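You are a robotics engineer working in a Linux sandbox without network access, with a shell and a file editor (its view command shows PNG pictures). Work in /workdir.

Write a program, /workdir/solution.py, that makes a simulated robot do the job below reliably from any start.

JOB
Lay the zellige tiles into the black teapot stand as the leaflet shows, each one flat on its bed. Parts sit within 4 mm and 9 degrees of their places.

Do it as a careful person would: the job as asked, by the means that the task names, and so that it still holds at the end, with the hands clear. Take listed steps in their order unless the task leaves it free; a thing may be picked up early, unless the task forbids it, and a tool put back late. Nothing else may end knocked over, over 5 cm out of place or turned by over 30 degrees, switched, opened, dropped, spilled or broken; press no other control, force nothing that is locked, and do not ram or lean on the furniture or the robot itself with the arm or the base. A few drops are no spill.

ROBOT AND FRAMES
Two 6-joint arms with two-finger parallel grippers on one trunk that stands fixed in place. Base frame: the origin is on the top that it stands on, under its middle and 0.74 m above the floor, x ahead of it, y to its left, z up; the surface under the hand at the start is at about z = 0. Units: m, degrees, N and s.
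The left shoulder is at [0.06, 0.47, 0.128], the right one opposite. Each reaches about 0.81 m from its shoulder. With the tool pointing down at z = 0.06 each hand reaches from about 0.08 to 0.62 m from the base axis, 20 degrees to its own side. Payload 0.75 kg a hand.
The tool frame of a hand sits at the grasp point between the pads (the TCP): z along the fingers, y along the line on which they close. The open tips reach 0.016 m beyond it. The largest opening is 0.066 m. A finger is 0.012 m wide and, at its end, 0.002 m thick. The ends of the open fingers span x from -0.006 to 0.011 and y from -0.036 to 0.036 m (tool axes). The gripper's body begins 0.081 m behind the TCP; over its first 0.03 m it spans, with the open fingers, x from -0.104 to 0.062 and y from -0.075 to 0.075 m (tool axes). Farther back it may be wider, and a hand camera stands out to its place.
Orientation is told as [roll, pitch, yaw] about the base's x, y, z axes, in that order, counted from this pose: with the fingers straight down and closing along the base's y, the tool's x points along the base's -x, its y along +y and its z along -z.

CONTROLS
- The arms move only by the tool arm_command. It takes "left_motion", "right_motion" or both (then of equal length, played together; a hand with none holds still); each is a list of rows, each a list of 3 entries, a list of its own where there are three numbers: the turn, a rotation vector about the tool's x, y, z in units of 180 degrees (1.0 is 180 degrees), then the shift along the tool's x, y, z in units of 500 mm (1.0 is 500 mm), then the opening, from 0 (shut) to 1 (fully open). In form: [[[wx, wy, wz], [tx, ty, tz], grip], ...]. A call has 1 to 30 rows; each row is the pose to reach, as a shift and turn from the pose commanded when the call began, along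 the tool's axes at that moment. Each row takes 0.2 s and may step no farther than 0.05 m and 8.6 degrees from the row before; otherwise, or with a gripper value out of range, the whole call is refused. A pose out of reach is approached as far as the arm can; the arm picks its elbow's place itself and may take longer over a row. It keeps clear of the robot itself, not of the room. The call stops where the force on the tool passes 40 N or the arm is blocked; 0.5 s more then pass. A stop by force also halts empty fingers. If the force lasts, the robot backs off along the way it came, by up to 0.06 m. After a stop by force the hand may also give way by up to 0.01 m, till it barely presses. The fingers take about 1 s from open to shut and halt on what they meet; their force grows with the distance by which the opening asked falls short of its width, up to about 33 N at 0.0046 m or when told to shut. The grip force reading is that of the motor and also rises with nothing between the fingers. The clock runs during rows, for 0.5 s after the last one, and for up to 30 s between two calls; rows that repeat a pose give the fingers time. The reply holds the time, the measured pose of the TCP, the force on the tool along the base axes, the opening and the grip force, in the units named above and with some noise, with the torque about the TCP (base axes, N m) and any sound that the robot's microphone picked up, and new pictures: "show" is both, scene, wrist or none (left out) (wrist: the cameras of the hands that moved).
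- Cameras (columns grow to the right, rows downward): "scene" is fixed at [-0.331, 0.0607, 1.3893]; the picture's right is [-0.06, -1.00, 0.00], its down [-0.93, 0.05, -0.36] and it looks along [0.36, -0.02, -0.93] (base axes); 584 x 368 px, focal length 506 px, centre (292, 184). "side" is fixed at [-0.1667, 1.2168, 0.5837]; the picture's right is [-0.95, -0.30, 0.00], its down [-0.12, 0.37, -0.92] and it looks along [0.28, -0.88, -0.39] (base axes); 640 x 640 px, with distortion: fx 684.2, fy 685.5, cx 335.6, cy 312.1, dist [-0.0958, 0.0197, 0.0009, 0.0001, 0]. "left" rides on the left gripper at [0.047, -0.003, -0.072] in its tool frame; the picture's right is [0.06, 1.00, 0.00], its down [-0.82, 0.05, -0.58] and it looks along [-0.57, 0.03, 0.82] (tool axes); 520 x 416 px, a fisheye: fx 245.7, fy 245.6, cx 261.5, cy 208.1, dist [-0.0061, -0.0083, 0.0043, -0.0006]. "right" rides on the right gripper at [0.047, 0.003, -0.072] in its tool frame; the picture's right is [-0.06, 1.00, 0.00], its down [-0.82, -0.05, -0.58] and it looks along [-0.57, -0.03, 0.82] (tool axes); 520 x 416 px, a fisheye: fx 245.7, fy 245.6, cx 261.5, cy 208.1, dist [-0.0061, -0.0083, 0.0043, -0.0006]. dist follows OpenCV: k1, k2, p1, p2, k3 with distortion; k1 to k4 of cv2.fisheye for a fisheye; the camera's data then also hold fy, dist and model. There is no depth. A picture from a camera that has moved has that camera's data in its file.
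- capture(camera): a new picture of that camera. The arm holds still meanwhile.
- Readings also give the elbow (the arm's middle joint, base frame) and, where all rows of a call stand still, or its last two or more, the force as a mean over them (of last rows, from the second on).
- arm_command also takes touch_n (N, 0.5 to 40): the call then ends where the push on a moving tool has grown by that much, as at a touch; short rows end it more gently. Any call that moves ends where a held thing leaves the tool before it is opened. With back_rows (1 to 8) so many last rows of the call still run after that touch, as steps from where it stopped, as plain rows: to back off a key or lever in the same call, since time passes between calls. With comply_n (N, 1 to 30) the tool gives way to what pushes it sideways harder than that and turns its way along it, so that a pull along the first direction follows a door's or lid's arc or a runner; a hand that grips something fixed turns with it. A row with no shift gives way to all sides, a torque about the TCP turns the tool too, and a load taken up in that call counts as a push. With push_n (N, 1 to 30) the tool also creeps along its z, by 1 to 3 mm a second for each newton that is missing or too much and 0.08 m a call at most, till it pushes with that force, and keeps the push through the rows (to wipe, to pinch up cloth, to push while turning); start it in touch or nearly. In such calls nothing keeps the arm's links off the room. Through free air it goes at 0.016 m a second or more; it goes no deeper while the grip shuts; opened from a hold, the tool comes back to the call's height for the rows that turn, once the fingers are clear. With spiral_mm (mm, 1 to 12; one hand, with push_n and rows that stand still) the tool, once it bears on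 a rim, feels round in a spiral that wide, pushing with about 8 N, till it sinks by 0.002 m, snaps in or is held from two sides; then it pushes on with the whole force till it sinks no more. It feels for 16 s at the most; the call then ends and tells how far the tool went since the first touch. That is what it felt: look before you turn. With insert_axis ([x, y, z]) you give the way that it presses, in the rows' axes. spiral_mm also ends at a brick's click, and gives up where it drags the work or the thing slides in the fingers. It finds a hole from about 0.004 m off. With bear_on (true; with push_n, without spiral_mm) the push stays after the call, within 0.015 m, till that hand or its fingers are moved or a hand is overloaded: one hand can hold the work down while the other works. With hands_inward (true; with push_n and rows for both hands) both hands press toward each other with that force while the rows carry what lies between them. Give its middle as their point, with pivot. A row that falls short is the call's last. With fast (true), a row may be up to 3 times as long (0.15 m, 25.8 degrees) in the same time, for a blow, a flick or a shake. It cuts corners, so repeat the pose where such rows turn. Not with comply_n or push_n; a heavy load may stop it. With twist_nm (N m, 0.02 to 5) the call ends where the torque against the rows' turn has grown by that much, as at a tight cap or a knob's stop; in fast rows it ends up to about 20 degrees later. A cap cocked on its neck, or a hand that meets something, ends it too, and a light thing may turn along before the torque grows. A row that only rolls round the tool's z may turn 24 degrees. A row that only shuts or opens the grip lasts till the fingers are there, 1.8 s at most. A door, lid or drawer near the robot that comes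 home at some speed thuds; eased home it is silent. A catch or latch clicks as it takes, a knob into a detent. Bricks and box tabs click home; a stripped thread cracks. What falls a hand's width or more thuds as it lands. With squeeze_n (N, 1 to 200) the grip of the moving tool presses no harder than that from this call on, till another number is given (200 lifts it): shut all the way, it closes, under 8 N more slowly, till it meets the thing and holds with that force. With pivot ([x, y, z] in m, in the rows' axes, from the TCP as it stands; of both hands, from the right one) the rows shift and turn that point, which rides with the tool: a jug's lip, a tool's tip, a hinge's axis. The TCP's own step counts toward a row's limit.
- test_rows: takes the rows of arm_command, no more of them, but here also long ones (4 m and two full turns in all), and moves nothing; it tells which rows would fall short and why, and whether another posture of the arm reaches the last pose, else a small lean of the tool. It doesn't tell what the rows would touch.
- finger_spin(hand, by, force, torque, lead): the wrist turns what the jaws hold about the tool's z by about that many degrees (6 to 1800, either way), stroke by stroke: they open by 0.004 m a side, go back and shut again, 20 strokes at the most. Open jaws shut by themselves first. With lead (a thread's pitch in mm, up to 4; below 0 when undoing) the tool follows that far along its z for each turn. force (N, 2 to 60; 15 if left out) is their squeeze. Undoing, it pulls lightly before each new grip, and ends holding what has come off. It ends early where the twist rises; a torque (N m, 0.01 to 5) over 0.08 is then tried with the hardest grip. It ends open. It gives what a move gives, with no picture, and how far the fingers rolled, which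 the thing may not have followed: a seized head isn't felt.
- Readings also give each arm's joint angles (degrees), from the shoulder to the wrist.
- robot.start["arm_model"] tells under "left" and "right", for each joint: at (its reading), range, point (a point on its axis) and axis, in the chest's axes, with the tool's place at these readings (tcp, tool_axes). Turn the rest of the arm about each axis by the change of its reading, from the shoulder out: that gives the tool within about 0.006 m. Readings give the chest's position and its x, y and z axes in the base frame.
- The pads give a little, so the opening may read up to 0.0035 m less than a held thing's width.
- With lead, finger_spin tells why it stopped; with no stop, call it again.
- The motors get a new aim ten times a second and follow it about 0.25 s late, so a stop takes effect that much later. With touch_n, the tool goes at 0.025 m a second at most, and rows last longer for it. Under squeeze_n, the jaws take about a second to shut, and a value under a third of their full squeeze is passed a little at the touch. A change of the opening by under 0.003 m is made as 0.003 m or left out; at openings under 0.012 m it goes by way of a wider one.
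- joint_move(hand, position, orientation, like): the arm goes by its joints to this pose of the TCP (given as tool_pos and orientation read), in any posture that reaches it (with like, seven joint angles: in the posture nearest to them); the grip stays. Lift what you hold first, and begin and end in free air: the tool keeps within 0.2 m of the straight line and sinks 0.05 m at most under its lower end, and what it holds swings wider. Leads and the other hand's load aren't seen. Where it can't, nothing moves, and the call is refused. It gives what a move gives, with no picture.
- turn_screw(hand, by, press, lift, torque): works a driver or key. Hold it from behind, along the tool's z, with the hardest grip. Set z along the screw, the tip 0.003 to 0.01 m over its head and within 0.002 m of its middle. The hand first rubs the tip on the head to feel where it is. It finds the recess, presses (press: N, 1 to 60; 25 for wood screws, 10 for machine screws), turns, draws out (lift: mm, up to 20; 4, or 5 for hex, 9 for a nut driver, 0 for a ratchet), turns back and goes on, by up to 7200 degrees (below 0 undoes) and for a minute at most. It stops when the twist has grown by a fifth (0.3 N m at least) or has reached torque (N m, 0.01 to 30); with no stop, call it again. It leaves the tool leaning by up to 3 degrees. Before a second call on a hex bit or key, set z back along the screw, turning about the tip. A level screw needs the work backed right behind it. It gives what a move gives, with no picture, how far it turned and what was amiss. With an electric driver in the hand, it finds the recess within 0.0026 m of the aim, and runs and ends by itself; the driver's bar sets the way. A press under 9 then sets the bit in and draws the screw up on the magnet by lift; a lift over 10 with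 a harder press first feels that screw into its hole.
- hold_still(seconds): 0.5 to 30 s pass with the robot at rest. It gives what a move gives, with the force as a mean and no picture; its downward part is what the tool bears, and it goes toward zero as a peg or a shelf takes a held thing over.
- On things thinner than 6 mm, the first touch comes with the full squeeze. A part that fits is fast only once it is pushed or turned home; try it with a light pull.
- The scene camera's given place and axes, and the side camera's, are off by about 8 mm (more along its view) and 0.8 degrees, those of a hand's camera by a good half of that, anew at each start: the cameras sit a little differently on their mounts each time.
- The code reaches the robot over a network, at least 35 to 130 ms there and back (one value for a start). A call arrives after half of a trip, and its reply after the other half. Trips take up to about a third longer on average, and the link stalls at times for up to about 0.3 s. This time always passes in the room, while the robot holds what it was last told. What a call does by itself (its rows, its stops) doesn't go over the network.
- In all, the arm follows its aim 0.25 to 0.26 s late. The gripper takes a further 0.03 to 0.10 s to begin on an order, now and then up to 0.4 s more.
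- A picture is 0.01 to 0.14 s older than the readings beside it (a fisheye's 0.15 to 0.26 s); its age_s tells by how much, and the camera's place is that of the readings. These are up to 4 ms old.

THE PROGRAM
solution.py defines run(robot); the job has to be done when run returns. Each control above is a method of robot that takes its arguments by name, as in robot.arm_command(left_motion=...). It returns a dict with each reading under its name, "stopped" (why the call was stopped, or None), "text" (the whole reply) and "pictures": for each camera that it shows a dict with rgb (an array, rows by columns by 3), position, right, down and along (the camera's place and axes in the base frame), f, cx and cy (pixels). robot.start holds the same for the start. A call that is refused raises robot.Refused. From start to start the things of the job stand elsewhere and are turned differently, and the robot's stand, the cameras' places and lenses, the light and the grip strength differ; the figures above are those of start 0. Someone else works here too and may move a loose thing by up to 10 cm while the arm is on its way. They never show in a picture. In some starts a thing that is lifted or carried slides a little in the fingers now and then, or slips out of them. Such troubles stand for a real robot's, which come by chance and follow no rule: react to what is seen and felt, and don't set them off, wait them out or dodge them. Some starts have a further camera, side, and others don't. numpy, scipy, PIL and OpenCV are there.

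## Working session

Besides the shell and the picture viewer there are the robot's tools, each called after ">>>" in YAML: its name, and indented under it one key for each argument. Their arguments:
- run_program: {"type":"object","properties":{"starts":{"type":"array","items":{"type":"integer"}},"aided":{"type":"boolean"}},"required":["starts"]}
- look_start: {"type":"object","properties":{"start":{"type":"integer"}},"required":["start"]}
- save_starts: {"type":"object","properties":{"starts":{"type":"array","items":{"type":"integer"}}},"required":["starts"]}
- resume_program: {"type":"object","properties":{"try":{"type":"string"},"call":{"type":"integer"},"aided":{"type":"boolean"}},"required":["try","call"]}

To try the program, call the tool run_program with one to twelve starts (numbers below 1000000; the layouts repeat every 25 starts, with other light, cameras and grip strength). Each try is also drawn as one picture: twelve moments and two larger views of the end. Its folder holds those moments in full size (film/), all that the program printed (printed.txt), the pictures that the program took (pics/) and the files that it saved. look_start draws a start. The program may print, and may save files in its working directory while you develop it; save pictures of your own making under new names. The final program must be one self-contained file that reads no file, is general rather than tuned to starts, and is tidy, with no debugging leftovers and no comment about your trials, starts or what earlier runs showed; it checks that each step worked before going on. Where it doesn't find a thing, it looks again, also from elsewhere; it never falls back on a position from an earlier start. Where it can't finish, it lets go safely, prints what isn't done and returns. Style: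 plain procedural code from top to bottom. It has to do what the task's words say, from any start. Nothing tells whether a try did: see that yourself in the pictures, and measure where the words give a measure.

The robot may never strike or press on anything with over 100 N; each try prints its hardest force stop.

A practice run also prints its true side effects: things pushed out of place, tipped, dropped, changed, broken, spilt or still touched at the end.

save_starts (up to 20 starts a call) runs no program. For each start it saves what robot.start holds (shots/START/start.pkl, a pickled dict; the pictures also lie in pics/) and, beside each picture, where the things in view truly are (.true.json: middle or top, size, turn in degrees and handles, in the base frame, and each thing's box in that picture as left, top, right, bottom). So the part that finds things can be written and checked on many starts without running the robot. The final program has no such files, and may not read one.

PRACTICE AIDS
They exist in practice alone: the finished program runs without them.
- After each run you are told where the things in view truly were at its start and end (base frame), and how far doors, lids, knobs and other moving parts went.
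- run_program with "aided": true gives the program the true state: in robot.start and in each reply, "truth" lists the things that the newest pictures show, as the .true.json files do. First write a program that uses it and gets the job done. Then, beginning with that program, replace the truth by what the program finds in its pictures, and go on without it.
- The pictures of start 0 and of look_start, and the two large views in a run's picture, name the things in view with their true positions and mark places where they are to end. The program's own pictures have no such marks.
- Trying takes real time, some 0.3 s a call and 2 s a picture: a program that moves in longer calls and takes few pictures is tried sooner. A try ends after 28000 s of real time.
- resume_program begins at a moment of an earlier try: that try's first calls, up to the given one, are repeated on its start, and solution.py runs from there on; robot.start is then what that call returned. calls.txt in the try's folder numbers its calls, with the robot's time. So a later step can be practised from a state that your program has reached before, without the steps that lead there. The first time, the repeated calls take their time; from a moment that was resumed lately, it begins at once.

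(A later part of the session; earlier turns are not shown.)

```bash
cd /workdir/dev; wc -l p[0-9]_*.py hook.py; cat p0_head.py p1_shapes.py p2_vision.py
```

```text
   78 p0_head.py
   35 p1_shapes.py
  298 p2_vision.py
  188 p3_arms.py
   90 p4_moves.py
   76 p5_setup.py
   96 p6_tiles.py
   97 p7_plan.py
   65 p8_check.py
  133 p8_work.py
   91 p9_run.py
   80 hook.py
 1327 total
"""Lays the zellige tiles into the teapot stand in the leaflet's order: star, blue, green, white."""
import itertools
import re
from types import SimpleNamespace

import cv2
import numpy as np
from scipy.ndimage import map_coordinates
from scipy.optimize import least_squares
from scipy.spatial.transform import Rotation

DEG = np.pi / 180
MM = 0.001
EIGHTH = 45 * DEG


# ---------------------------------------------------------------- poses

def frame(position=(0, 0, 0), turn=(0, 0, 0)):
    T = np.eye(4)
    T[:3, :3] = Rotation.from_rotvec(turn).as_matrix()
    T[:3, 3] = position
    return T


def flat(x, y, z, yaw):
    return frame((x, y, z), (0, 0, yaw))


def inv(T):
    return np.linalg.inv(T)


def apply(T, points):
    return np.asarray(points, float) @ T[:3, :3].T + T[:3, 3]


def turn_of(T):
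    return Rotation.from_matrix(T[:3, :3]).as_rotvec()


def twist_of(T):
    return np.r_[T[:3, 3], turn_of(T)]


def yaw_of(T):
    return np.arctan2(T[1, 0], T[0, 0])


def tilt_of(T):
    return np.arccos(np.clip(T[2, 2], -1, 1))


def wrap(angle, period=2 * np.pi):
    return (angle + period / 2) % period - period / 2


def polar(radius, angle):
    return np.stack([radius * np.cos(angle), radius * np.sin(angle)], -1)


def at_height(points, z):
    points = np.asarray(points, float)
    return np.concatenate([points, np.full(points.shape[:-1] + (1,), z)], -1)


def shifted(T, x=0.0, y=0.0, z=0.0):
    return frame((x, y, z)) @ T


def level(T, z):
    return flat(*T[:2, 3], z, yaw_of(T))


def gap(A, B):
    """Horizontal distance between two poses."""
    return np.hypot(*(A[:2, 3] - B[:2, 3]))


# ---------------------------------------------------------------- the stand, the tiles and the fingers

STAND_RADIUS, RING_Z, RIM_Z, BED_Z = 104 * MM, 24.2 * MM, 26 * MM, 17.7 * MM
THICK, GLAZE = 16 * MM, 6 * MM
TOP_Z = BED_Z + THICK
LEAFLET_WIDTH, LEAFLET_HEIGHT, LEAFLET_LEAN = 0.42, 0.297, 30 * DEG


def star_outline(tip):
    return polar(np.tile([tip, tip * 0.76537], 8), np.arange(16) * EIGHTH / 2)


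def petal_outline(length, width):
    a, b = length / 2, width / 2
    return np.array([(a, 0), (a - b, b), (0.41421 * b - a, b), (-a, 0), (0.41421 * b - a, -b), (a - b, -b)])


def diamond_outline(length):
    return np.array([(1, 0), (0, 0.41421), (-1, 0), (0, -0.41421)]) * length / 2


RECESS = polar(np.tile([88.5, 61.05, 71.65, 61.05], 8) * MM, np.arange(32) * EIGHTH / 4)
OUTLINE = {"star": star_outline(29.85 * MM), "blue": petal_outline(44.45 * MM, 21.9 * MM),
           "green": petal_outline(44.45 * MM, 21.9 * MM), "white": diamond_outline(51.8 * MM)}
SYMMETRY = {"star": EIGHTH, "blue": 2 * np.pi, "green": 2 * np.pi, "white": np.pi}
# Mixes of red, green, blue and glare in which a thing stands out from whatever may lie beside it.
CONTRAST = {"star": (0.3, 0.7, -1.0, 1.5), "blue": (-0.7, -0.3, 1.0, 0.8), "green": (-0.8, 1.0, -0.2, 0.8),
            "white": (0.0, 0.4, 0.6, 0.0), "bed": (0.35, 0.35, 0.3, 0.0), "rim": (-0.8, -0.2, 0.0, 0.0)}

# Corners of the finger on the tool's +y side, with y counted from half the opening.
FINGERTIPS = np.array([3.35, 0, 15.9]) * MM
TIP_FRONT, TIP_REAR = np.array([8.2, 0, 15.9]) * MM, np.array([-1.5, 0, 15.9]) * MM
TIP_OUTER, BACK_OUTER = np.array([8.2, 2.06, 15.9]) * MM, np.array([14.35, 14.93, -14.4]) * MM
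ROOT_REAR, KNUCKLE = np.array([-23.35, 6.03, -44.4]) * MM, np.array([24.0, 0.0, -36.0]) * MM

# ---------------------------------------------------------------- cameras and outline fitting

def given_pose(picture):
    u, _, v = np.linalg.svd(np.array([picture["right"], picture["down"], picture["along"]], float).T)
    T = frame(picture["position"])
    T[:3, :3] = u @ v
    return T


def make_view(picture, pose):
    """A picture with its lens, the best known pose of its camera, and the pixels that show the table."""
    rgb = cv2.GaussianBlur(np.asarray(picture["rgb"], np.float32), (0, 0), 0.6)
    view = SimpleNamespace(rgb=rgb, pose=pose, fisheye=picture.get("model") == "fisheye", dist=picture.get("dist"),
                           focal=np.array([picture["f"], picture.get("fy", picture["f"])]),
                           centre=np.array([picture["cx"], picture["cy"]]), clear=np.zeros(rgb.shape[:2], np.uint8))
    view.channels = [*np.moveaxis(rgb, -1, 0), np.maximum(rgb.min(-1) - 175, 0)]
    view.clear[2:-2, 2:-2] = 1
    if view.fisheye:
        rows, cols = np.indices(view.clear.shape)
        view.clear[np.hypot(cols - view.centre[0], rows - view.centre[1]) > 1.05 * view.focal[0]] = 0
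    return view


def project(view, points):
    c = (np.asarray(points, float) - view.pose[:3, 3]) @ view.pose[:3, :3]
    r = np.hypot(c[..., 0], c[..., 1]) + 1e-12
    if view.fisheye:
        angle = np.arctan2(r, c[..., 2])
        scale = angle * np.polyval(np.r_[view.dist[::-1], 1], angle ** 2) / r
    else:
        scale = 1 / np.maximum(c[..., 2], 1e-6)
    return view.centre + view.focal * c[..., :2] * scale[..., None]


def is_clear(view, pixels):
    at = np.clip(np.round(pixels), 0, np.array(view.clear.shape[::-1]) - 1).astype(int)
    return view.clear[at[..., 1], at[..., 0]] > 0


def cover(view, corners, margin):
    """Marks the pixels that a polygon in space takes up as not clear."""
    border = np.concatenate([np.linspace(a, b, 12) for a, b in zip(corners, np.roll(corners, -1, 0))])
    pixels = np.round(project(view, border)).astype(np.int32)
    cv2.fillPoly(view.clear, [pixels], 0)
    cv2.polylines(view.clear, [pixels], True, 0, 2 * margin + 1)


def cover_fingers(view, tool, opening):
    far = np.array([0, 0.2, 0])
    for corners in ([TIP_FRONT, TIP_OUTER, 1.6 * BACK_OUTER - 0.6 * TIP_OUTER, ROOT_REAR, TIP_REAR],
                    [KNUCKLE, KNUCKLE + far, ROOT_REAR + far, ROOT_REAR],
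                    [ROOT_REAR, ROOT_REAR + far, (-0.1, 0.2, -0.1), (-0.03, 0.003, -0.1)]):
        for side in (1, -1):
            cover(view, apply(tool, (np.array(corners) + (0, opening / 2, 0)) * (1, side, 1)), 2)


def covered_by_tile(view, kind, pose):
    """A copy of the view without the pixels of a tile."""
    view = SimpleNamespace(**{**vars(view), "clear": view.clear.copy()})
    top, bottom = (apply(pose, at_height(OUTLINE[kind], z)) for z in (0, -THICK))
    cover(view, top, 3)
    for i in range(len(top)):
        cover(view, np.array([top[i - 1], top[i], bottom[i], bottom[i - 1]]), 3)
    return view


def along_outline(outline, step, margin):
    """Points on the sides of a counter-clockwise outline, with the outward normals."""
    points, normals = [], []
    for a, b in zip(outline, np.roll(outline, -1, 0)):
        length = np.linalg.norm(b - a)
        way = (b - a) / length
        s = np.linspace(margin, length - margin, max(2, round((length - 2 * margin) / step) + 1))
        points.append(a + s[:, None] * way)
        normals.append(np.tile([way[1], -way[0], 0.0], (len(s), 1)))
    return np.concatenate(points), np.concatenate(normals)


def edge_set(points, normals, mix, weight=1.0):
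    """One row for each edge point: place, direction of the edge, way out of the thing, weight, colour mix."""
    return np.c_[points, np.cross((0, 0, 1), normals), normals, np.tile([weight, *mix], (len(points), 1))]


def moved_edges(T, edges):
    return np.c_[apply(T, edges[:, :3]), edges[:, 3:6] @ T[:3, :3].T, edges[:, 6:9] @ T[:3, :3].T, edges[:, 9:]]


def find_edges(view, edges, reach):
    """Seeks each edge across its line in the picture; gives the pixel, the normal there and a weight."""
    pixels = project(view, edges[:, :3])
    way = project(view, edges[:, :3] + 1e-4 * edges[:, 3:6]) - pixels
    way /= np.linalg.norm(way, axis=1, keepdims=True)
    normal = np.c_[way[:, 1], -way[:, 0]]
    normal *= np.sign(np.sum((project(view, edges[:, :3] + 1e-4 * edges[:, 6:9]) - pixels) * normal, 1))[:, None]
    steps = np.arange(-np.ceil(2 * reach) - 3, np.ceil(2 * reach) + 4) / 2
    spots = pixels[:, None, None] + normal[:, None, None] * steps[:, None] + way[:, None, None] * np.array([-1, 0, 1])[:, None, None]
    profile = sum(share[:, None] * map_coordinates(channel, (spots[..., 1], spots[..., 0]), order=1).mean(1)
                  for share, channel in zip(edges[:, 10:].T, view.channels))
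    fall, steps = profile[:, :-4] - profile[:, 4:], steps[2:-2]
    best = 1 + np.argmax(fall[:, 1:-1] * (1 - 0.4 * (steps[1:-1] / reach) ** 2), 1)
    rows = np.arange(len(best))
    for _ in range(2):
        best = np.clip(best + np.argmax([fall[rows, best + k] for k in (-1, 0, 1)], 0) - 1, 1, len(steps) - 2)
    a, b, c = (fall[rows, best + k] for k in (-1, 0, 1))
    offset = steps[best] + 0.25 * np.clip((a - c) / np.minimum(a - 2 * b + c, -1e-9), -1, 1)
    found = pixels + normal * offset[:, None]
    usable = is_clear(view, pixels)
    strength = np.clip((b - 4) / 10, 0, 1) * (b >= a) * (b >= c) * is_clear(view, found)
    return found, normal, strength * usable, usable


def edge_misses(view, pose, points, found, normal):
    """By how many pixels the points miss their edges, and how that changes with the pose."""
    pixels = project(view, apply(pose, points))
    slope = np.stack([np.sum((project(view, apply(pose, points + 1e-5 * e)) - pixels) * normal, 1) / 1e-5 for e in np.eye(3)], 1)
    return np.c_[np.sum((found - pixels) * normal, 1), slope, np.cross(points, slope)]


def fit_pose(views, edges_at, pose, spread, reaches, prior=None):
    """Moves a rigid thing until its edges lie on those in the pictures.

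    edges_at(pose, eye) gives the edges to be seen from a point, both in the thing's frame; spread is how far the pose may
    be off the prior along and about its own axes. Also tells which share of the edge points in view match, and how many.
    """
    prior, pull = pose if prior is None else prior, 1 / np.square(spread)
    for reach in reaches:
        matches, weights, strengths, in_view = [], [], [], 0
        for view in views:
            edges = edges_at(pose, apply(inv(pose), view.pose[:3, 3]))
            if len(edges) >= 6:
                found, normal, strength, usable = find_edges(view, moved_edges(pose, edges), reach)
                matches.append((view, edges[:, :3], found, normal))
                weights, strengths, in_view = np.r_[weights, edges[:, 9] * strength], np.r_[strengths, strength], in_view + usable.sum()
        if not in_view:
            return SimpleNamespace(pose=pose, share=0, count=0)
        for scale in np.geomspace(max(reach / 2, 0.5), max(reach / 6, 0.3), 4):
            table = np.concatenate([edge_misses(view, pose, *match) for view, *match in matches])
            miss, J = table[:, 0], table[:, 1:]
            weight = weights / (1 + (miss / scale) ** 2) ** 2 / (2 * scale) ** 2
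            step = np.linalg.solve(J.T @ (J * weight[:, None]) + np.diag(pull), J.T @ (weight * miss) + pull * twist_of(inv(pose) @ prior))
            pose = pose @ frame(step[:3], step[3:])
    count = np.sum((strengths > 0.2) / (1 + (miss / 0.75) ** 4))
    return SimpleNamespace(pose=pose, share=count / in_view, count=count)


def best_fit(fits):
    return max(fits, key=lambda fit: fit.count)


def band_width(points, normals, eye, height):
    """How many pixels wide an upright face looks in a hand's camera; below zero where it is turned away."""
    return 246 * height * np.sum((eye - points) * normals, 1) / np.sum((eye - points) ** 2, 1)


def tile_edges(kind, eye):
    """The border of a tile's glaze as seen from the eye. A tile's frame sits in the middle of its top."""
    points, normals = along_outline(OUTLINE[kind], 1.2 * MM, 1.5 * MM)
    top, seam = at_height(points, 0), at_height(points, -GLAZE)
    band = band_width(top, normals, eye, GLAZE)
    return np.concatenate([edge_set(top[band < 0.3], normals[band < 0.3], CONTRAST[kind]),
                           edge_set(seam[band > 2], normals[band > 2], CONTRAST[kind], 0.5)])


def height_map(laid):
    """Heights over the stand, in its frame, at 0.5 mm a cell."""
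    heights = np.zeros((480, 480), np.float32)
    shapes = [(polar(STAND_RADIUS, np.arange(90) * 4 * DEG), RIM_Z), (RECESS, BED_Z)]
    shapes += [(apply(pose, at_height(OUTLINE[kind], 0))[:, :2], pose[2, 3]) for kind, pose in laid]
    for outline, z in shapes:
        cv2.fillPoly(heights, [np.round((outline * 2000 + 240) * 8).astype(np.int32)], float(z), shift=3)
    return heights


def height_at(heights, points):
    cell = np.clip(np.round(points[..., :2] * 2000 + 240), 0, 479).astype(int)
    return heights[cell[..., 1], cell[..., 0]]


def in_sight(heights, points, eye):
    rise = np.arange(1.5, 19, 0.75)[:, None] * MM
    path = points + (eye - points) * (rise / (eye[2] - points[:, 2]))[..., None]
    return np.all(height_at(heights, path) < path[..., 2], 0)


def ring_edges(eye):
    ring = at_height(polar(1.0, np.arange(240) * 1.5 * DEG), 0)
    ring = ring[ring @ eye < STAND_RADIUS]
    return edge_set(ring * STAND_RADIUS + (0, 0, RING_Z), ring, CONTRAST["rim"])


def stand_edges(laid, heights, eye):
    """The edges of the stand and of the tiles in it as seen from the eye, in the stand's frame."""
    outer = ring_edges(eye)
    points, normals = along_outline(RECESS, 1.5 * MM, 2 * MM)
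    top, foot = at_height(points, RIM_Z), at_height(points, BED_Z)
    wall = band_width(top, -normals, eye, RIM_Z - BED_Z)
    beside = np.where(wall[:, None] > 0, foot, top) - 2 * MM * normals
    behind = beside + (beside - eye) * ((beside[:, 2] - BED_Z) / (eye[2] - beside[:, 2]))[:, None]
    bare = (height_at(heights, behind - 3 * MM * normals) < BED_Z + MM) & in_sight(heights, behind, eye)
    lit = (wall > 2.5) & in_sight(heights, top - 0.5 * MM * normals - (0, 0, 2 * MM), eye)
    sets = [outer[in_sight(heights, outer[:, :3] + (0, 0, RIM_Z - RING_Z), eye)],
            edge_set(top[bare & (wall < 0)], normals[bare & (wall < 0)], CONTRAST["bed"]),
            edge_set(foot[bare & (wall > 0)], normals[bare & (wall > 0)], CONTRAST["bed"], 0.3),
            edge_set(top[lit], -normals[lit], CONTRAST["bed"])]
    for kind, pose in laid:
        edges = moved_edges(pose, tile_edges(kind, apply(inv(pose), eye)))
        edges[:, 9] *= 0.3
        sets.append(edges[in_sight(heights, edges[:, :3] + 0.7 * MM * edges[:, 6:9], eye)])
    return np.concatenate(sets)


def finger_edges(opening):
    sets = []
    for a, b, span, count, out in ((TIP_OUTER, BACK_OUTER, (0.03, 0.75), 24, (1, 0.3, 0.5)),
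                                   (TIP_FRONT, TIP_REAR, (0.15, 0.85), 8, (0, -1, 0)),
                                   (TIP_REAR, ROOT_REAR, (0.03, 0.9), 30, (0, -1, 0))):
        points = a + np.linspace(*span, count)[:, None] * (b - a) + (0, opening / 2, 0)
        for side in (1, -1):
            rest = np.r_[(b - a) / np.linalg.norm(b - a) * (1, side, 1), np.multiply(out, (1, side, 1)), 1, CONTRAST["rim"]]
            sets.append(np.c_[points * (1, side, 1), np.tile(rest, (count, 1))])
    return np.concatenate(sets)


def find_mount(picture, nominal, opening):
    """Where the hand's camera truly sits, from the outline of the open fingers, and how well that matched."""
    view = make_view(picture, np.eye(4))
    edges = finger_edges(opening)
    shifts = np.array(list(itertools.product(np.arange(-15, 16), np.arange(-10, 11), np.arange(-14, 15, 2)))) * MM
    view.pose = nominal
    red = cv2.GaussianBlur(np.log(view.rgb[..., 0] + 8), (0, 0), 1.2)
    inner, outer = (project(view, (edges[::2, :3] + d * edges[::2, 6:9])[None] + shifts[:, None]) for d in (-0.7 * MM, 0.7 * MM))
    inner, outer = (map_coordinates(red, (p[..., 1], p[..., 0]), order=1) for p in (inner, outer))
    start = frame(shifts[np.argmax(np.clip(outer - inner, -0.8, 0.8).mean(1))])
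    tool = fit_pose([view], lambda *_: edges, start, [5 * MM] * 3 + [0.35 * DEG] * 3, (4, 3, 2, 1.5), np.eye(4))
    return inv(tool.pose) @ nominal, tool.share


def top_view(view, centre, half, cell, z):
    """The picture as a map of a level plane: colours, which cells are seen, and the cells' places."""
    x, y = (c + np.arange(-h, h + cell / 2, cell) for c, h in zip(centre, half))
    places = np.stack(np.meshgrid(x, y), -1)
    pixels = project(view, at_height(places, z)).astype(np.float32)
    return cv2.remap(view.rgb, pixels[..., 0], pixels[..., 1], cv2.INTER_LINEAR), is_clear(view, pixels), places


def seek_stand(view, centre, half):
    """The stand's rough place within a window, as a grey ring with wood round it, and how well that matched."""
    cell = 2 * MM
    rgb, seen, places = top_view(view, centre, np.add(half, 0.13), cell, RIM_Z)
    warmth = (rgb[..., 0] - rgb[..., 2]) / (rgb[..., 0] + rgb[..., 2] + 10)
    is_wood = np.clip((warmth / np.percentile(warmth[seen], 75) - 0.68) * 5, -1, 1) * seen
    radius = np.linalg.norm(np.stack(np.meshgrid(*[np.arange(-62, 63) * cell] * 2), -1), axis=-1)
    ring = 1.0 * ((radius > STAND_RADIUS) & (radius < 0.124)) - ((radius < STAND_RADIUS) & (radius > 0.08))
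    score = cv2.filter2D(is_wood.astype(np.float32), -1, ring / np.abs(ring).sum(), borderType=cv2.BORDER_CONSTANT)
    at = np.unravel_index(np.argmax(score), score.shape)
    return frame((*places[at], 0)), score[at]


def fit_stand(view, laid, pose, spread, reaches):
    heights = height_map(laid)
    return fit_pose([view], lambda _, eye: stand_edges(laid, heights, eye), pose, spread, reaches)


def lock_on_stand(view, rough, laid):
    """The stand's pose from a rough place, at whichever turn matches best."""
    spread = [15 * MM] * 3 + [4 * DEG] * 3
    ring = fit_pose([view], lambda _, eye: ring_edges(eye), rough, spread, (20, 14, 9, 6)).pose
    fit = best_fit(fit_stand(view, laid, ring @ flat(0, 0, 0, yaw), spread, (9, 6, 4, 2.5, 1.5)) for yaw in np.arange(-4, 5) * 5 * DEG)
    if len(laid) < 2:
        return fit
    return best_fit(fit_stand(view, laid, fit.pose @ flat(0, 0, 0, k * EIGHTH), spread, (6, 4, 2.5, 1.5)) for k in range(8))


def leaflet_points(across, up):
    """Points on the leaflet, which leans back, counted from the middle of its lower edge."""
    across, up = np.broadcast_arrays(across, up)
    return np.stack([up * np.sin(LEAFLET_LEAN), across, up * np.cos(LEAFLET_LEAN)], -1)


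def seek_leaflet(view):
    """The leaflet's pose, as the one with white paper inside its border and wood outside."""
    warmth = (view.rgb[..., 0] - view.rgb[..., 2]) / (view.rgb[..., 0] + view.rgb[..., 2] + 10)
    table, seen, _ = top_view(view, (0.3, 0), (0.25, 0.45), 5 * MM, 0)
    wood = np.median(table[seen], 0)
    is_paper = np.clip(3 - 5 * warmth * (wood[0] + wood[2] + 10) / (wood[0] - wood[2]), 0, 1) * (view.rgb[..., 2] > 1.1 * wood[2])
    half, across, up = LEAFLET_WIDTH / 2, np.linspace(-0.48, 0.48, 30) * LEAFLET_WIDTH, np.linspace(0.03, 0.9, 15) * LEAFLET_HEIGHT
    inner, outer = (np.concatenate([leaflet_points(across, d), leaflet_points(half - d, up), leaflet_points(d - half, up)])
                    for d in (6 * MM, -10 * MM))
    best = (-np.inf, None)
    shifts = at_height(list(itertools.product(np.arange(0.42, 0.66, 0.005), np.arange(-0.3, 0.3, 0.005))), 0)
    for yaw in np.arange(-24, 25, 2) * DEG:
        pixels = (project(view, apply(flat(0, 0, 0, yaw), points) + shifts[:, None]) for points in (inner, outer))
        inside, outside = (map_coordinates(is_paper, (p[..., 1], p[..., 0]), order=0, cval=np.nan) for p in pixels)
        score = np.nansum(inside - outside, 1)
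        if score.max() > best[0]:
            best = (score.max(), flat(*shifts[np.argmax(score)], yaw))
    return best[1]
```

```bash
cd /workdir/dev; cat p3_arms.py p4_moves.py
```

```text
# ---------------------------------------------------------------- the arms

SHOULDERS = {"left": np.array([0.06, 0.47, 0.128]), "right": np.array([0.06, -0.47, 0.128])}
UPPER_ARM, FOREARM, HAND, ELBOW_SET = 0.306, 0.300, 0.1997, 11.2 * DEG
LOWEST, HIGHEST = np.array([[-165, -60, 23, -60, 10, -168], [165, 77, 160, 60, 121, 168]]) * DEG
LEAST_LAG, MOST_LAG = np.array([[-0.4, -0.1, -0.1, -0.1, -0.25, -0.5], [0.4, 2.4, 1.5, 0.1, 0.25, 0.5]]) * DEG
FULL_OPENING = 0.066
DOWN = np.diag([-1.0, 1.0, -1.0, 1.0])
FLANGE = np.array([[0.0, 0, 1], [0, 1, 0], [-1, 0, 0]])


class Setback(Exception):
    """A step did not work out as planned."""


def spin(axis, angle):
    R, i, j = np.eye(3), (axis + 1) % 3, (axis + 2) % 3
    R[i, i] = R[j, j] = np.cos(angle)
    R[j, i], R[i, j] = np.sin(angle), -np.sin(angle)
    return R


def forward(arm, q):
    """The tool's pose for the angles of waist, shoulder, elbow, forearm, wrist and tool."""
    upper = spin(2, q[0]) @ spin(1, q[1])
    fore = upper @ spin(1, q[2] - np.pi / 2)
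    hand = fore @ spin(0, q[3]) @ spin(1, q[4]) @ spin(0, q[5])
    T = np.eye(4)
    T[:3, :3] = hand @ FLANGE
    T[:3, 3] = arm.shoulder + UPPER_ARM * upper[:, 2] + FOREARM * fore[:, 0] + HAND * hand[:, 0]
    return T


def inverse(arm, T):
    wrist = T[:3, 3] - HAND * T[:3, 2] - arm.shoulder
    waist = np.arctan2(wrist[1], wrist[0])
    elbow = np.arccos(np.clip((wrist @ wrist - UPPER_ARM ** 2 - FOREARM ** 2) / (2 * UPPER_ARM * FOREARM), -1, 1))
    shoulder = np.arctan2(np.hypot(*wrist[:2]), wrist[2]) - np.arctan2(FOREARM * np.sin(elbow), UPPER_ARM + FOREARM * np.cos(elbow))
    M = (spin(2, waist) @ spin(1, shoulder + elbow - np.pi / 2)).T @ T[:3, :3] @ FLANGE.T
    return np.array([waist, shoulder, elbow, np.arctan2(M[1, 0], -M[2, 0]), np.arccos(np.clip(M[0, 0], -1, 1)),
                     np.arctan2(M[0, 1], M[0, 2])])


def tool_pose(arm):
    """Where the tool truly is: the motors' angles are off by offsets that have to be found."""
    return forward(arm, arm.q + arm.offsets)


def joints_for(arm, T):
    return inverse(arm, T) - arm.offsets


def in_range(arm, T):
    q = joints_for(arm, T)
    return np.all((q > LOWEST) & (q < HIGHEST))


def tips_of(T):
    return apply(T, FINGERTIPS)


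def pointing_down(x, y, z, yaw, pitch=0.0, lean=0.0):
    """The tool's pose with the fingertips at a point; a pitch tips the hand about the line on which they close."""
    return flat(x, y, z, yaw) @ frame(turn=(lean, 0, 0)) @ frame(turn=(0, pitch, 0)) @ DOWN @ frame(-FINGERTIPS)


def take_readings(arm, reply):
    turn = Rotation.from_euler("xyz", reply[arm.name + "_orientation"], degrees=True).as_rotvec()
    arm.q = inverse(arm, frame(reply[arm.name + "_tool_pos"], turn) @ DOWN)
    arm.opening, arm.reply = reply[arm.name + "_grip_width"], reply


def make_arm(robot, name):
    """An arm's state. A joint trails its aim by one lag while it rises and by another while it falls."""
    arm = SimpleNamespace(robot=robot, name=name, shoulder=SHOULDERS[name], side=np.sign(SHOULDERS[name][1]), offsets=np.zeros(6),
                          grip=1.0, load=None, task=None, lag_rising=np.array([-0.25, 0.5, 0.3, -0.05, -0.15, -0.3]) * DEG,
                          lag_falling=np.array([0.25, 1.5, 0.9, 0.05, 0.15, 0.3]) * DEG)
    take_readings(arm, robot.start)
    arm.mount = inv(tool_pose(arm)) @ given_pose(robot.start["pictures"][name])
    return arm


def jump(arm, q):
    """Goes to these angles by the joints; from then on the commanded pose is known."""
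    T = forward(arm, q)
    like = np.insert(q + (0, -ELBOW_SET, ELBOW_SET, 0, 0, 0), 2, 0) * (-arm.side, 1, 1, 1, -arm.side, 1, -arm.side)
    orientation = Rotation.from_matrix((T @ DOWN)[:3, :3]).as_euler("xyz", degrees=True)
    take_readings(arm, arm.robot.joint_move(hand=arm.name, position=T[:3, 3].tolist(), orientation=orientation.tolist(),
                                            like=(like / DEG).tolist()))
    arm.aim = q


def as_rows(arm, aims):
    steps = [inv(forward(arm, arm.aim)) @ forward(arm, q) for q in aims]
    return {arm.name + "_motion": [[(turn_of(T) / np.pi).tolist(), (T[:3, 3] / 0.5).tolist(), float(arm.grip)] for T in steps]}


def short_rows(reply):
    """The numbers of the rows that the arm did not, or would not, reach."""
    texts = [str(text) for key, text in reply.items() if "fall short" in key or "out of reach" in key]
    return [int(number) for text in texts for number in re.findall(r"\d+", text.split("(")[0])]


def play(arm, aims, **options):
    """Plays joint aims as rows, and learns the lags from where the joints come to rest."""
    before = arm.q
    for first in range(0, len(aims), 30):
        part = aims[first:first + 30]
        take_readings(arm, arm.robot.arm_command(**as_rows(arm, part), **options))
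        arm.aim = part[-1]
        if arm.reply["stopped"] or len(part) in short_rows(arm.reply):
            arm.aim = arm.q - (arm.lag_rising + arm.lag_falling) / 2
            raise Setback(f"the {arm.name} arm was stopped: {arm.reply['stopped'] or 'out of reach'}")
    lag = np.clip(arm.q - arm.aim, LEAST_LAG, MOST_LAG)
    arm.lag_rising += 0.25 * (arm.q - before > 0.15 * DEG) * (lag - arm.lag_rising)
    arm.lag_falling += 0.25 * (before - arm.q > 0.15 * DEG) * (lag - arm.lag_falling)


def set_opening(arm, width):
    arm.grip = np.clip(width / FULL_OPENING, 0, 1)
    play(arm, [arm.aim] * 3)


def look(arm):
    play(arm, [arm.aim], show="wrist")
    view = make_view(arm.reply["pictures"][arm.name], tool_pose(arm) @ arm.mount)
    cover_fingers(view, tool_pose(arm), arm.opening)
    return view


def aim_for(arm, q):
    """The aim that brings the joints to these angles in spite of their friction, but never pushes hard."""
    allowance = np.array([0.4, 0.2, 0.3, 0.8, 0.8, 1.2]) * DEG
    way, lag = q - arm.q, np.clip(arm.q - arm.aim, LEAST_LAG - allowance, MOST_LAG + allowance)
    return q - np.select([way > 1e-4, way < -1e-4], [np.minimum(lag, arm.lag_rising), np.maximum(lag, arm.lag_falling)], lag)


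def can_reach(arm, poses):
    """Asks the robot whether it would let the tool pass through these poses."""
    aims = [aim_for(arm, joints_for(arm, T)) for T in poses]
    return not short_rows(arm.robot.test_rows(**as_rows(arm, aims)))


def rows_between(arm, a, b, step):
    A, B = forward(arm, a), forward(arm, b)
    swing = max(np.linalg.norm(B[:3, 3] - A[:3, 3]), 0.55 * np.abs(b - a)[:3].max()) / step
    turn = np.linalg.norm([abs(b - a)[[0, 3, 5]].sum(), (b - a)[[1, 2, 4]].sum()]) / (8 * DEG)
    return list(np.linspace(a, b, 1 + max(1, int(np.ceil(max(swing, turn)))))[1:])


def pose_error(T, goal):
    """How far the fingertips have to shift and the tool has to turn, in the base's axes."""
    return np.r_[tips_of(goal) - tips_of(T), turn_of(goal @ inv(T))]


def fine_joints(arm, goal):
    """Angles for a short way. Joints stick and then jump, so each stays put unless moving it pays."""
    here = tool_pose(arm)
    scale = np.array([0.3 * MM, 0.3 * MM, 0.8 * MM, 0.7 * DEG, 0.7 * DEG, 0.4 * DEG])
    J = np.stack([pose_error(here, forward(arm, arm.q + arm.offsets + 1e-5 * e)) / 1e-5 / scale for e in np.eye(6)], 1)
    error = pose_error(here, goal) / scale
    options = []
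    for used in itertools.product((0, 1), repeat=6):
        step = np.linalg.lstsq(J * used, error, rcond=None)[0] * used
        options.append((np.sum((error - J @ step) ** 2) + np.dot(used, (2.2, 1.5, 1.5, 2.0, 1.0, 1.2)), step))
    return arm.q + min(options, key=lambda option: option[0])[1]


def nudge(arm, goal):
    far = np.linalg.norm(pose_error(tool_pose(arm), goal)[:3]) > 15 * MM
    aims = rows_between(arm, arm.aim, aim_for(arm, joints_for(arm, goal) if far else fine_joints(arm, goal)), 10 * MM if far else 5 * MM)
    play(arm, aims + aims[-1:])


def is_near(T, goal, across, up):
    error = pose_error(T, goal)
    return np.hypot(*error[:2]) < across and abs(error[2]) < up and np.hypot(*error[3:5]) < 1.6 * DEG and abs(error[5]) < across / 0.04


def settle(arm, goal, across, up, nudges=12):
    """Nudges the tool until it is that near to the goal, with limits that widen a little each time; gives the error left."""
    for slack in 1 + 0.06 * np.arange(nudges):
        if is_near(tool_pose(arm), goal, slack * across, slack * up):
            break
        nudge(arm, goal)
    return pose_error(tool_pose(arm), goal)


# ---------------------------------------------------------------- keeping clear of the room

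# Balls (x, y, z, radius) in the tool's frame: generous ones round the gripper, and those that the robot keeps off its own body.
GRIPPER = np.array([(-95, 0, -115, 40), (0, 55, -95, 35), (0, -55, -95, 35), (47, 0, -85, 27), (0, 0, -150, 45), (0, 0, -200, 45),
                    (0, 30, -50, 28), (0, -30, -50, 28), (0, 0, -10, 28)]) * MM
FINGER_BALLS = np.array([(-4, -1, -5, 11), (10, 11, -15, 6), (-19, 20, -46, 6)]) * MM
BODY_BALLS = np.array([(16, 65, -99, 14), (54, 0, -103, 19), (-82, 13, -92, 6), (0, 0, -200, 45)]) * MM
# Rounded blocks (x, y, front, half width, top, corner radius, lean to the rear): the arms' feet and columns, the mast's foot and pole.
FIXTURES = np.array([(60, y, *block) for y in (470, -470) for block in ((110, 104, 106, 90, 0), (50, 50, 170, 40, 0))]
                    + [(0, 0, 52, 48, 63, 43, 0), (0, 0, 46, 12, 900, 12, 330)]) * MM
CRUISE_Z = 58 * MM


def room_from_robot(T, opening):
    balls = np.concatenate([FINGER_BALLS + (0, opening / 2, 0, 0), BODY_BALLS])
    balls = np.concatenate([balls, balls * (1, -1, 1, 1)])
    x, y, z = apply(T, balls[:, :3]).T[..., None]
    middle_x, middle_y, front, half, top, corner, lean = FIXTURES.T
    beside = np.hypot(np.maximum(x + lean * z - middle_x - front + corner, 0), np.maximum(np.abs(y - middle_y) - half + corner, 0)) - corner
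    distance = np.hypot(np.maximum(beside, 0), np.maximum(z - top, 0)) + np.minimum(np.maximum(beside, z - top), 0)
    return np.min(distance.min(1) - balls[:, 3])


def room_from_things(world, T):
    """The gripper's room from the leaflet, and its body's from what lies on the table."""
    centres, radii = apply(T, GRIPPER[:, :3]), GRIPPER[:, 3]
    x, y, z = apply(inv(world.leaflet), centres).T
    beyond = np.c_[z * np.sin(LEAFLET_LEAN) - x * np.cos(LEAFLET_LEAN), np.abs(y) - LEAFLET_WIDTH / 2, z - LEAFLET_HEIGHT * np.cos(LEAFLET_LEAN)]
    return min(np.min(np.linalg.norm(np.maximum(beyond, 0), axis=1) - radii), 2 * np.min(centres[:4, 2] - radii[:4] - 20 * MM))


def clearance(world, T, opening=FULL_OPENING):
    """The room that the gripper has; below zero it is too near to something."""
    return min(room_from_things(world, T), room_from_robot(T, opening) + 6 * MM)


def travel(world, arm, goal):
    """Swings the hand to a pose above the things on the table, drawn in on the way where it would come close to something."""
    def drawn_in(q):
        T = forward(arm, q + arm.offsets)
        middle = joints_for(arm, pointing_down(*(arm.shoulder[:2] + (0.3, 0)), max(tips_of(T)[2], CRUISE_Z), 0))
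        return np.r_[q[0], middle[1:5], q[5]]

    def merit(stops):
        poses = [forward(arm, q + arm.offsets) for a, b in zip(stops, stops[1:]) for q in np.linspace(a, b, 16)]
        room = min(min(clearance(world, T, arm.grip * FULL_OPENING), tips_of(T)[2] - floor + 30 * MM) for T in poses)
        return min(room, 25 * MM) - 2 * MM * len(stops)

    first, last = arm.aim, aim_for(arm, joints_for(arm, goal))
    floor = min(tips_of(goal)[2], tips_of(tool_pose(arm))[2], CRUISE_Z) - 8 * MM
    vias = ([], [drawn_in(first)], [drawn_in(last)], [drawn_in((first + last) / 2)], [drawn_in(first), drawn_in(last)])
    stops = max(([first, *via, last] for via in vias), key=merit)
    play(arm, [q for a, b in zip(stops, stops[1:]) for q in rows_between(arm, a, b, 36 * MM)])


def rise(arm, height=CRUISE_Z):
    """Lifts the hand straight up until the fingertips are at least that high."""
    here = tool_pose(arm)
    if tips_of(here)[2] < height - 4 * MM:
        nudge(arm, shifted(here, z=height - tips_of(here)[2]))


def resting_pose(arm):
    return pointing_down(0.3, 0.46 * arm.side, 0.24, 0)


def call_up(world, arm):
    """Sends the other arm to rest, so that this one has the table to itself."""
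    for other in world.arms:
        if other is not arm and gap(tool_pose(other), resting_pose(other)) > 30 * MM:
            rise(other)
            travel(world, other, resting_pose(other))


def safely(world, arm, T):
    """The pose, drawn toward the shoulder as far as it takes for the arm to get there safely."""
    bearing = np.arctan2(*(T[:2, 3] - arm.shoulder[:2])[::-1])
    for pull in [*np.arange(0, 0.4, 0.02), *np.arange(0, -0.2, -0.02)]:
        pose = shifted(T, *polar(-pull, bearing))
        if in_range(arm, shifted(pose, z=10 * MM)) and clearance(world, pose) > 30 * MM:
            return pose
    return resting_pose(arm)


def facing(world, arm, target, height, turn, pitch=0.0):
    """A pose from which the hand's camera faces a point on the table."""
    yaw = np.arctan2(*(target - arm.shoulder[:2])[::-1]) + turn
    place = target - polar((height + 0.06) * np.tan(40 * DEG - pitch) - 0.044, yaw)
    return safely(world, arm, pointing_down(*place, height, yaw, pitch))
```

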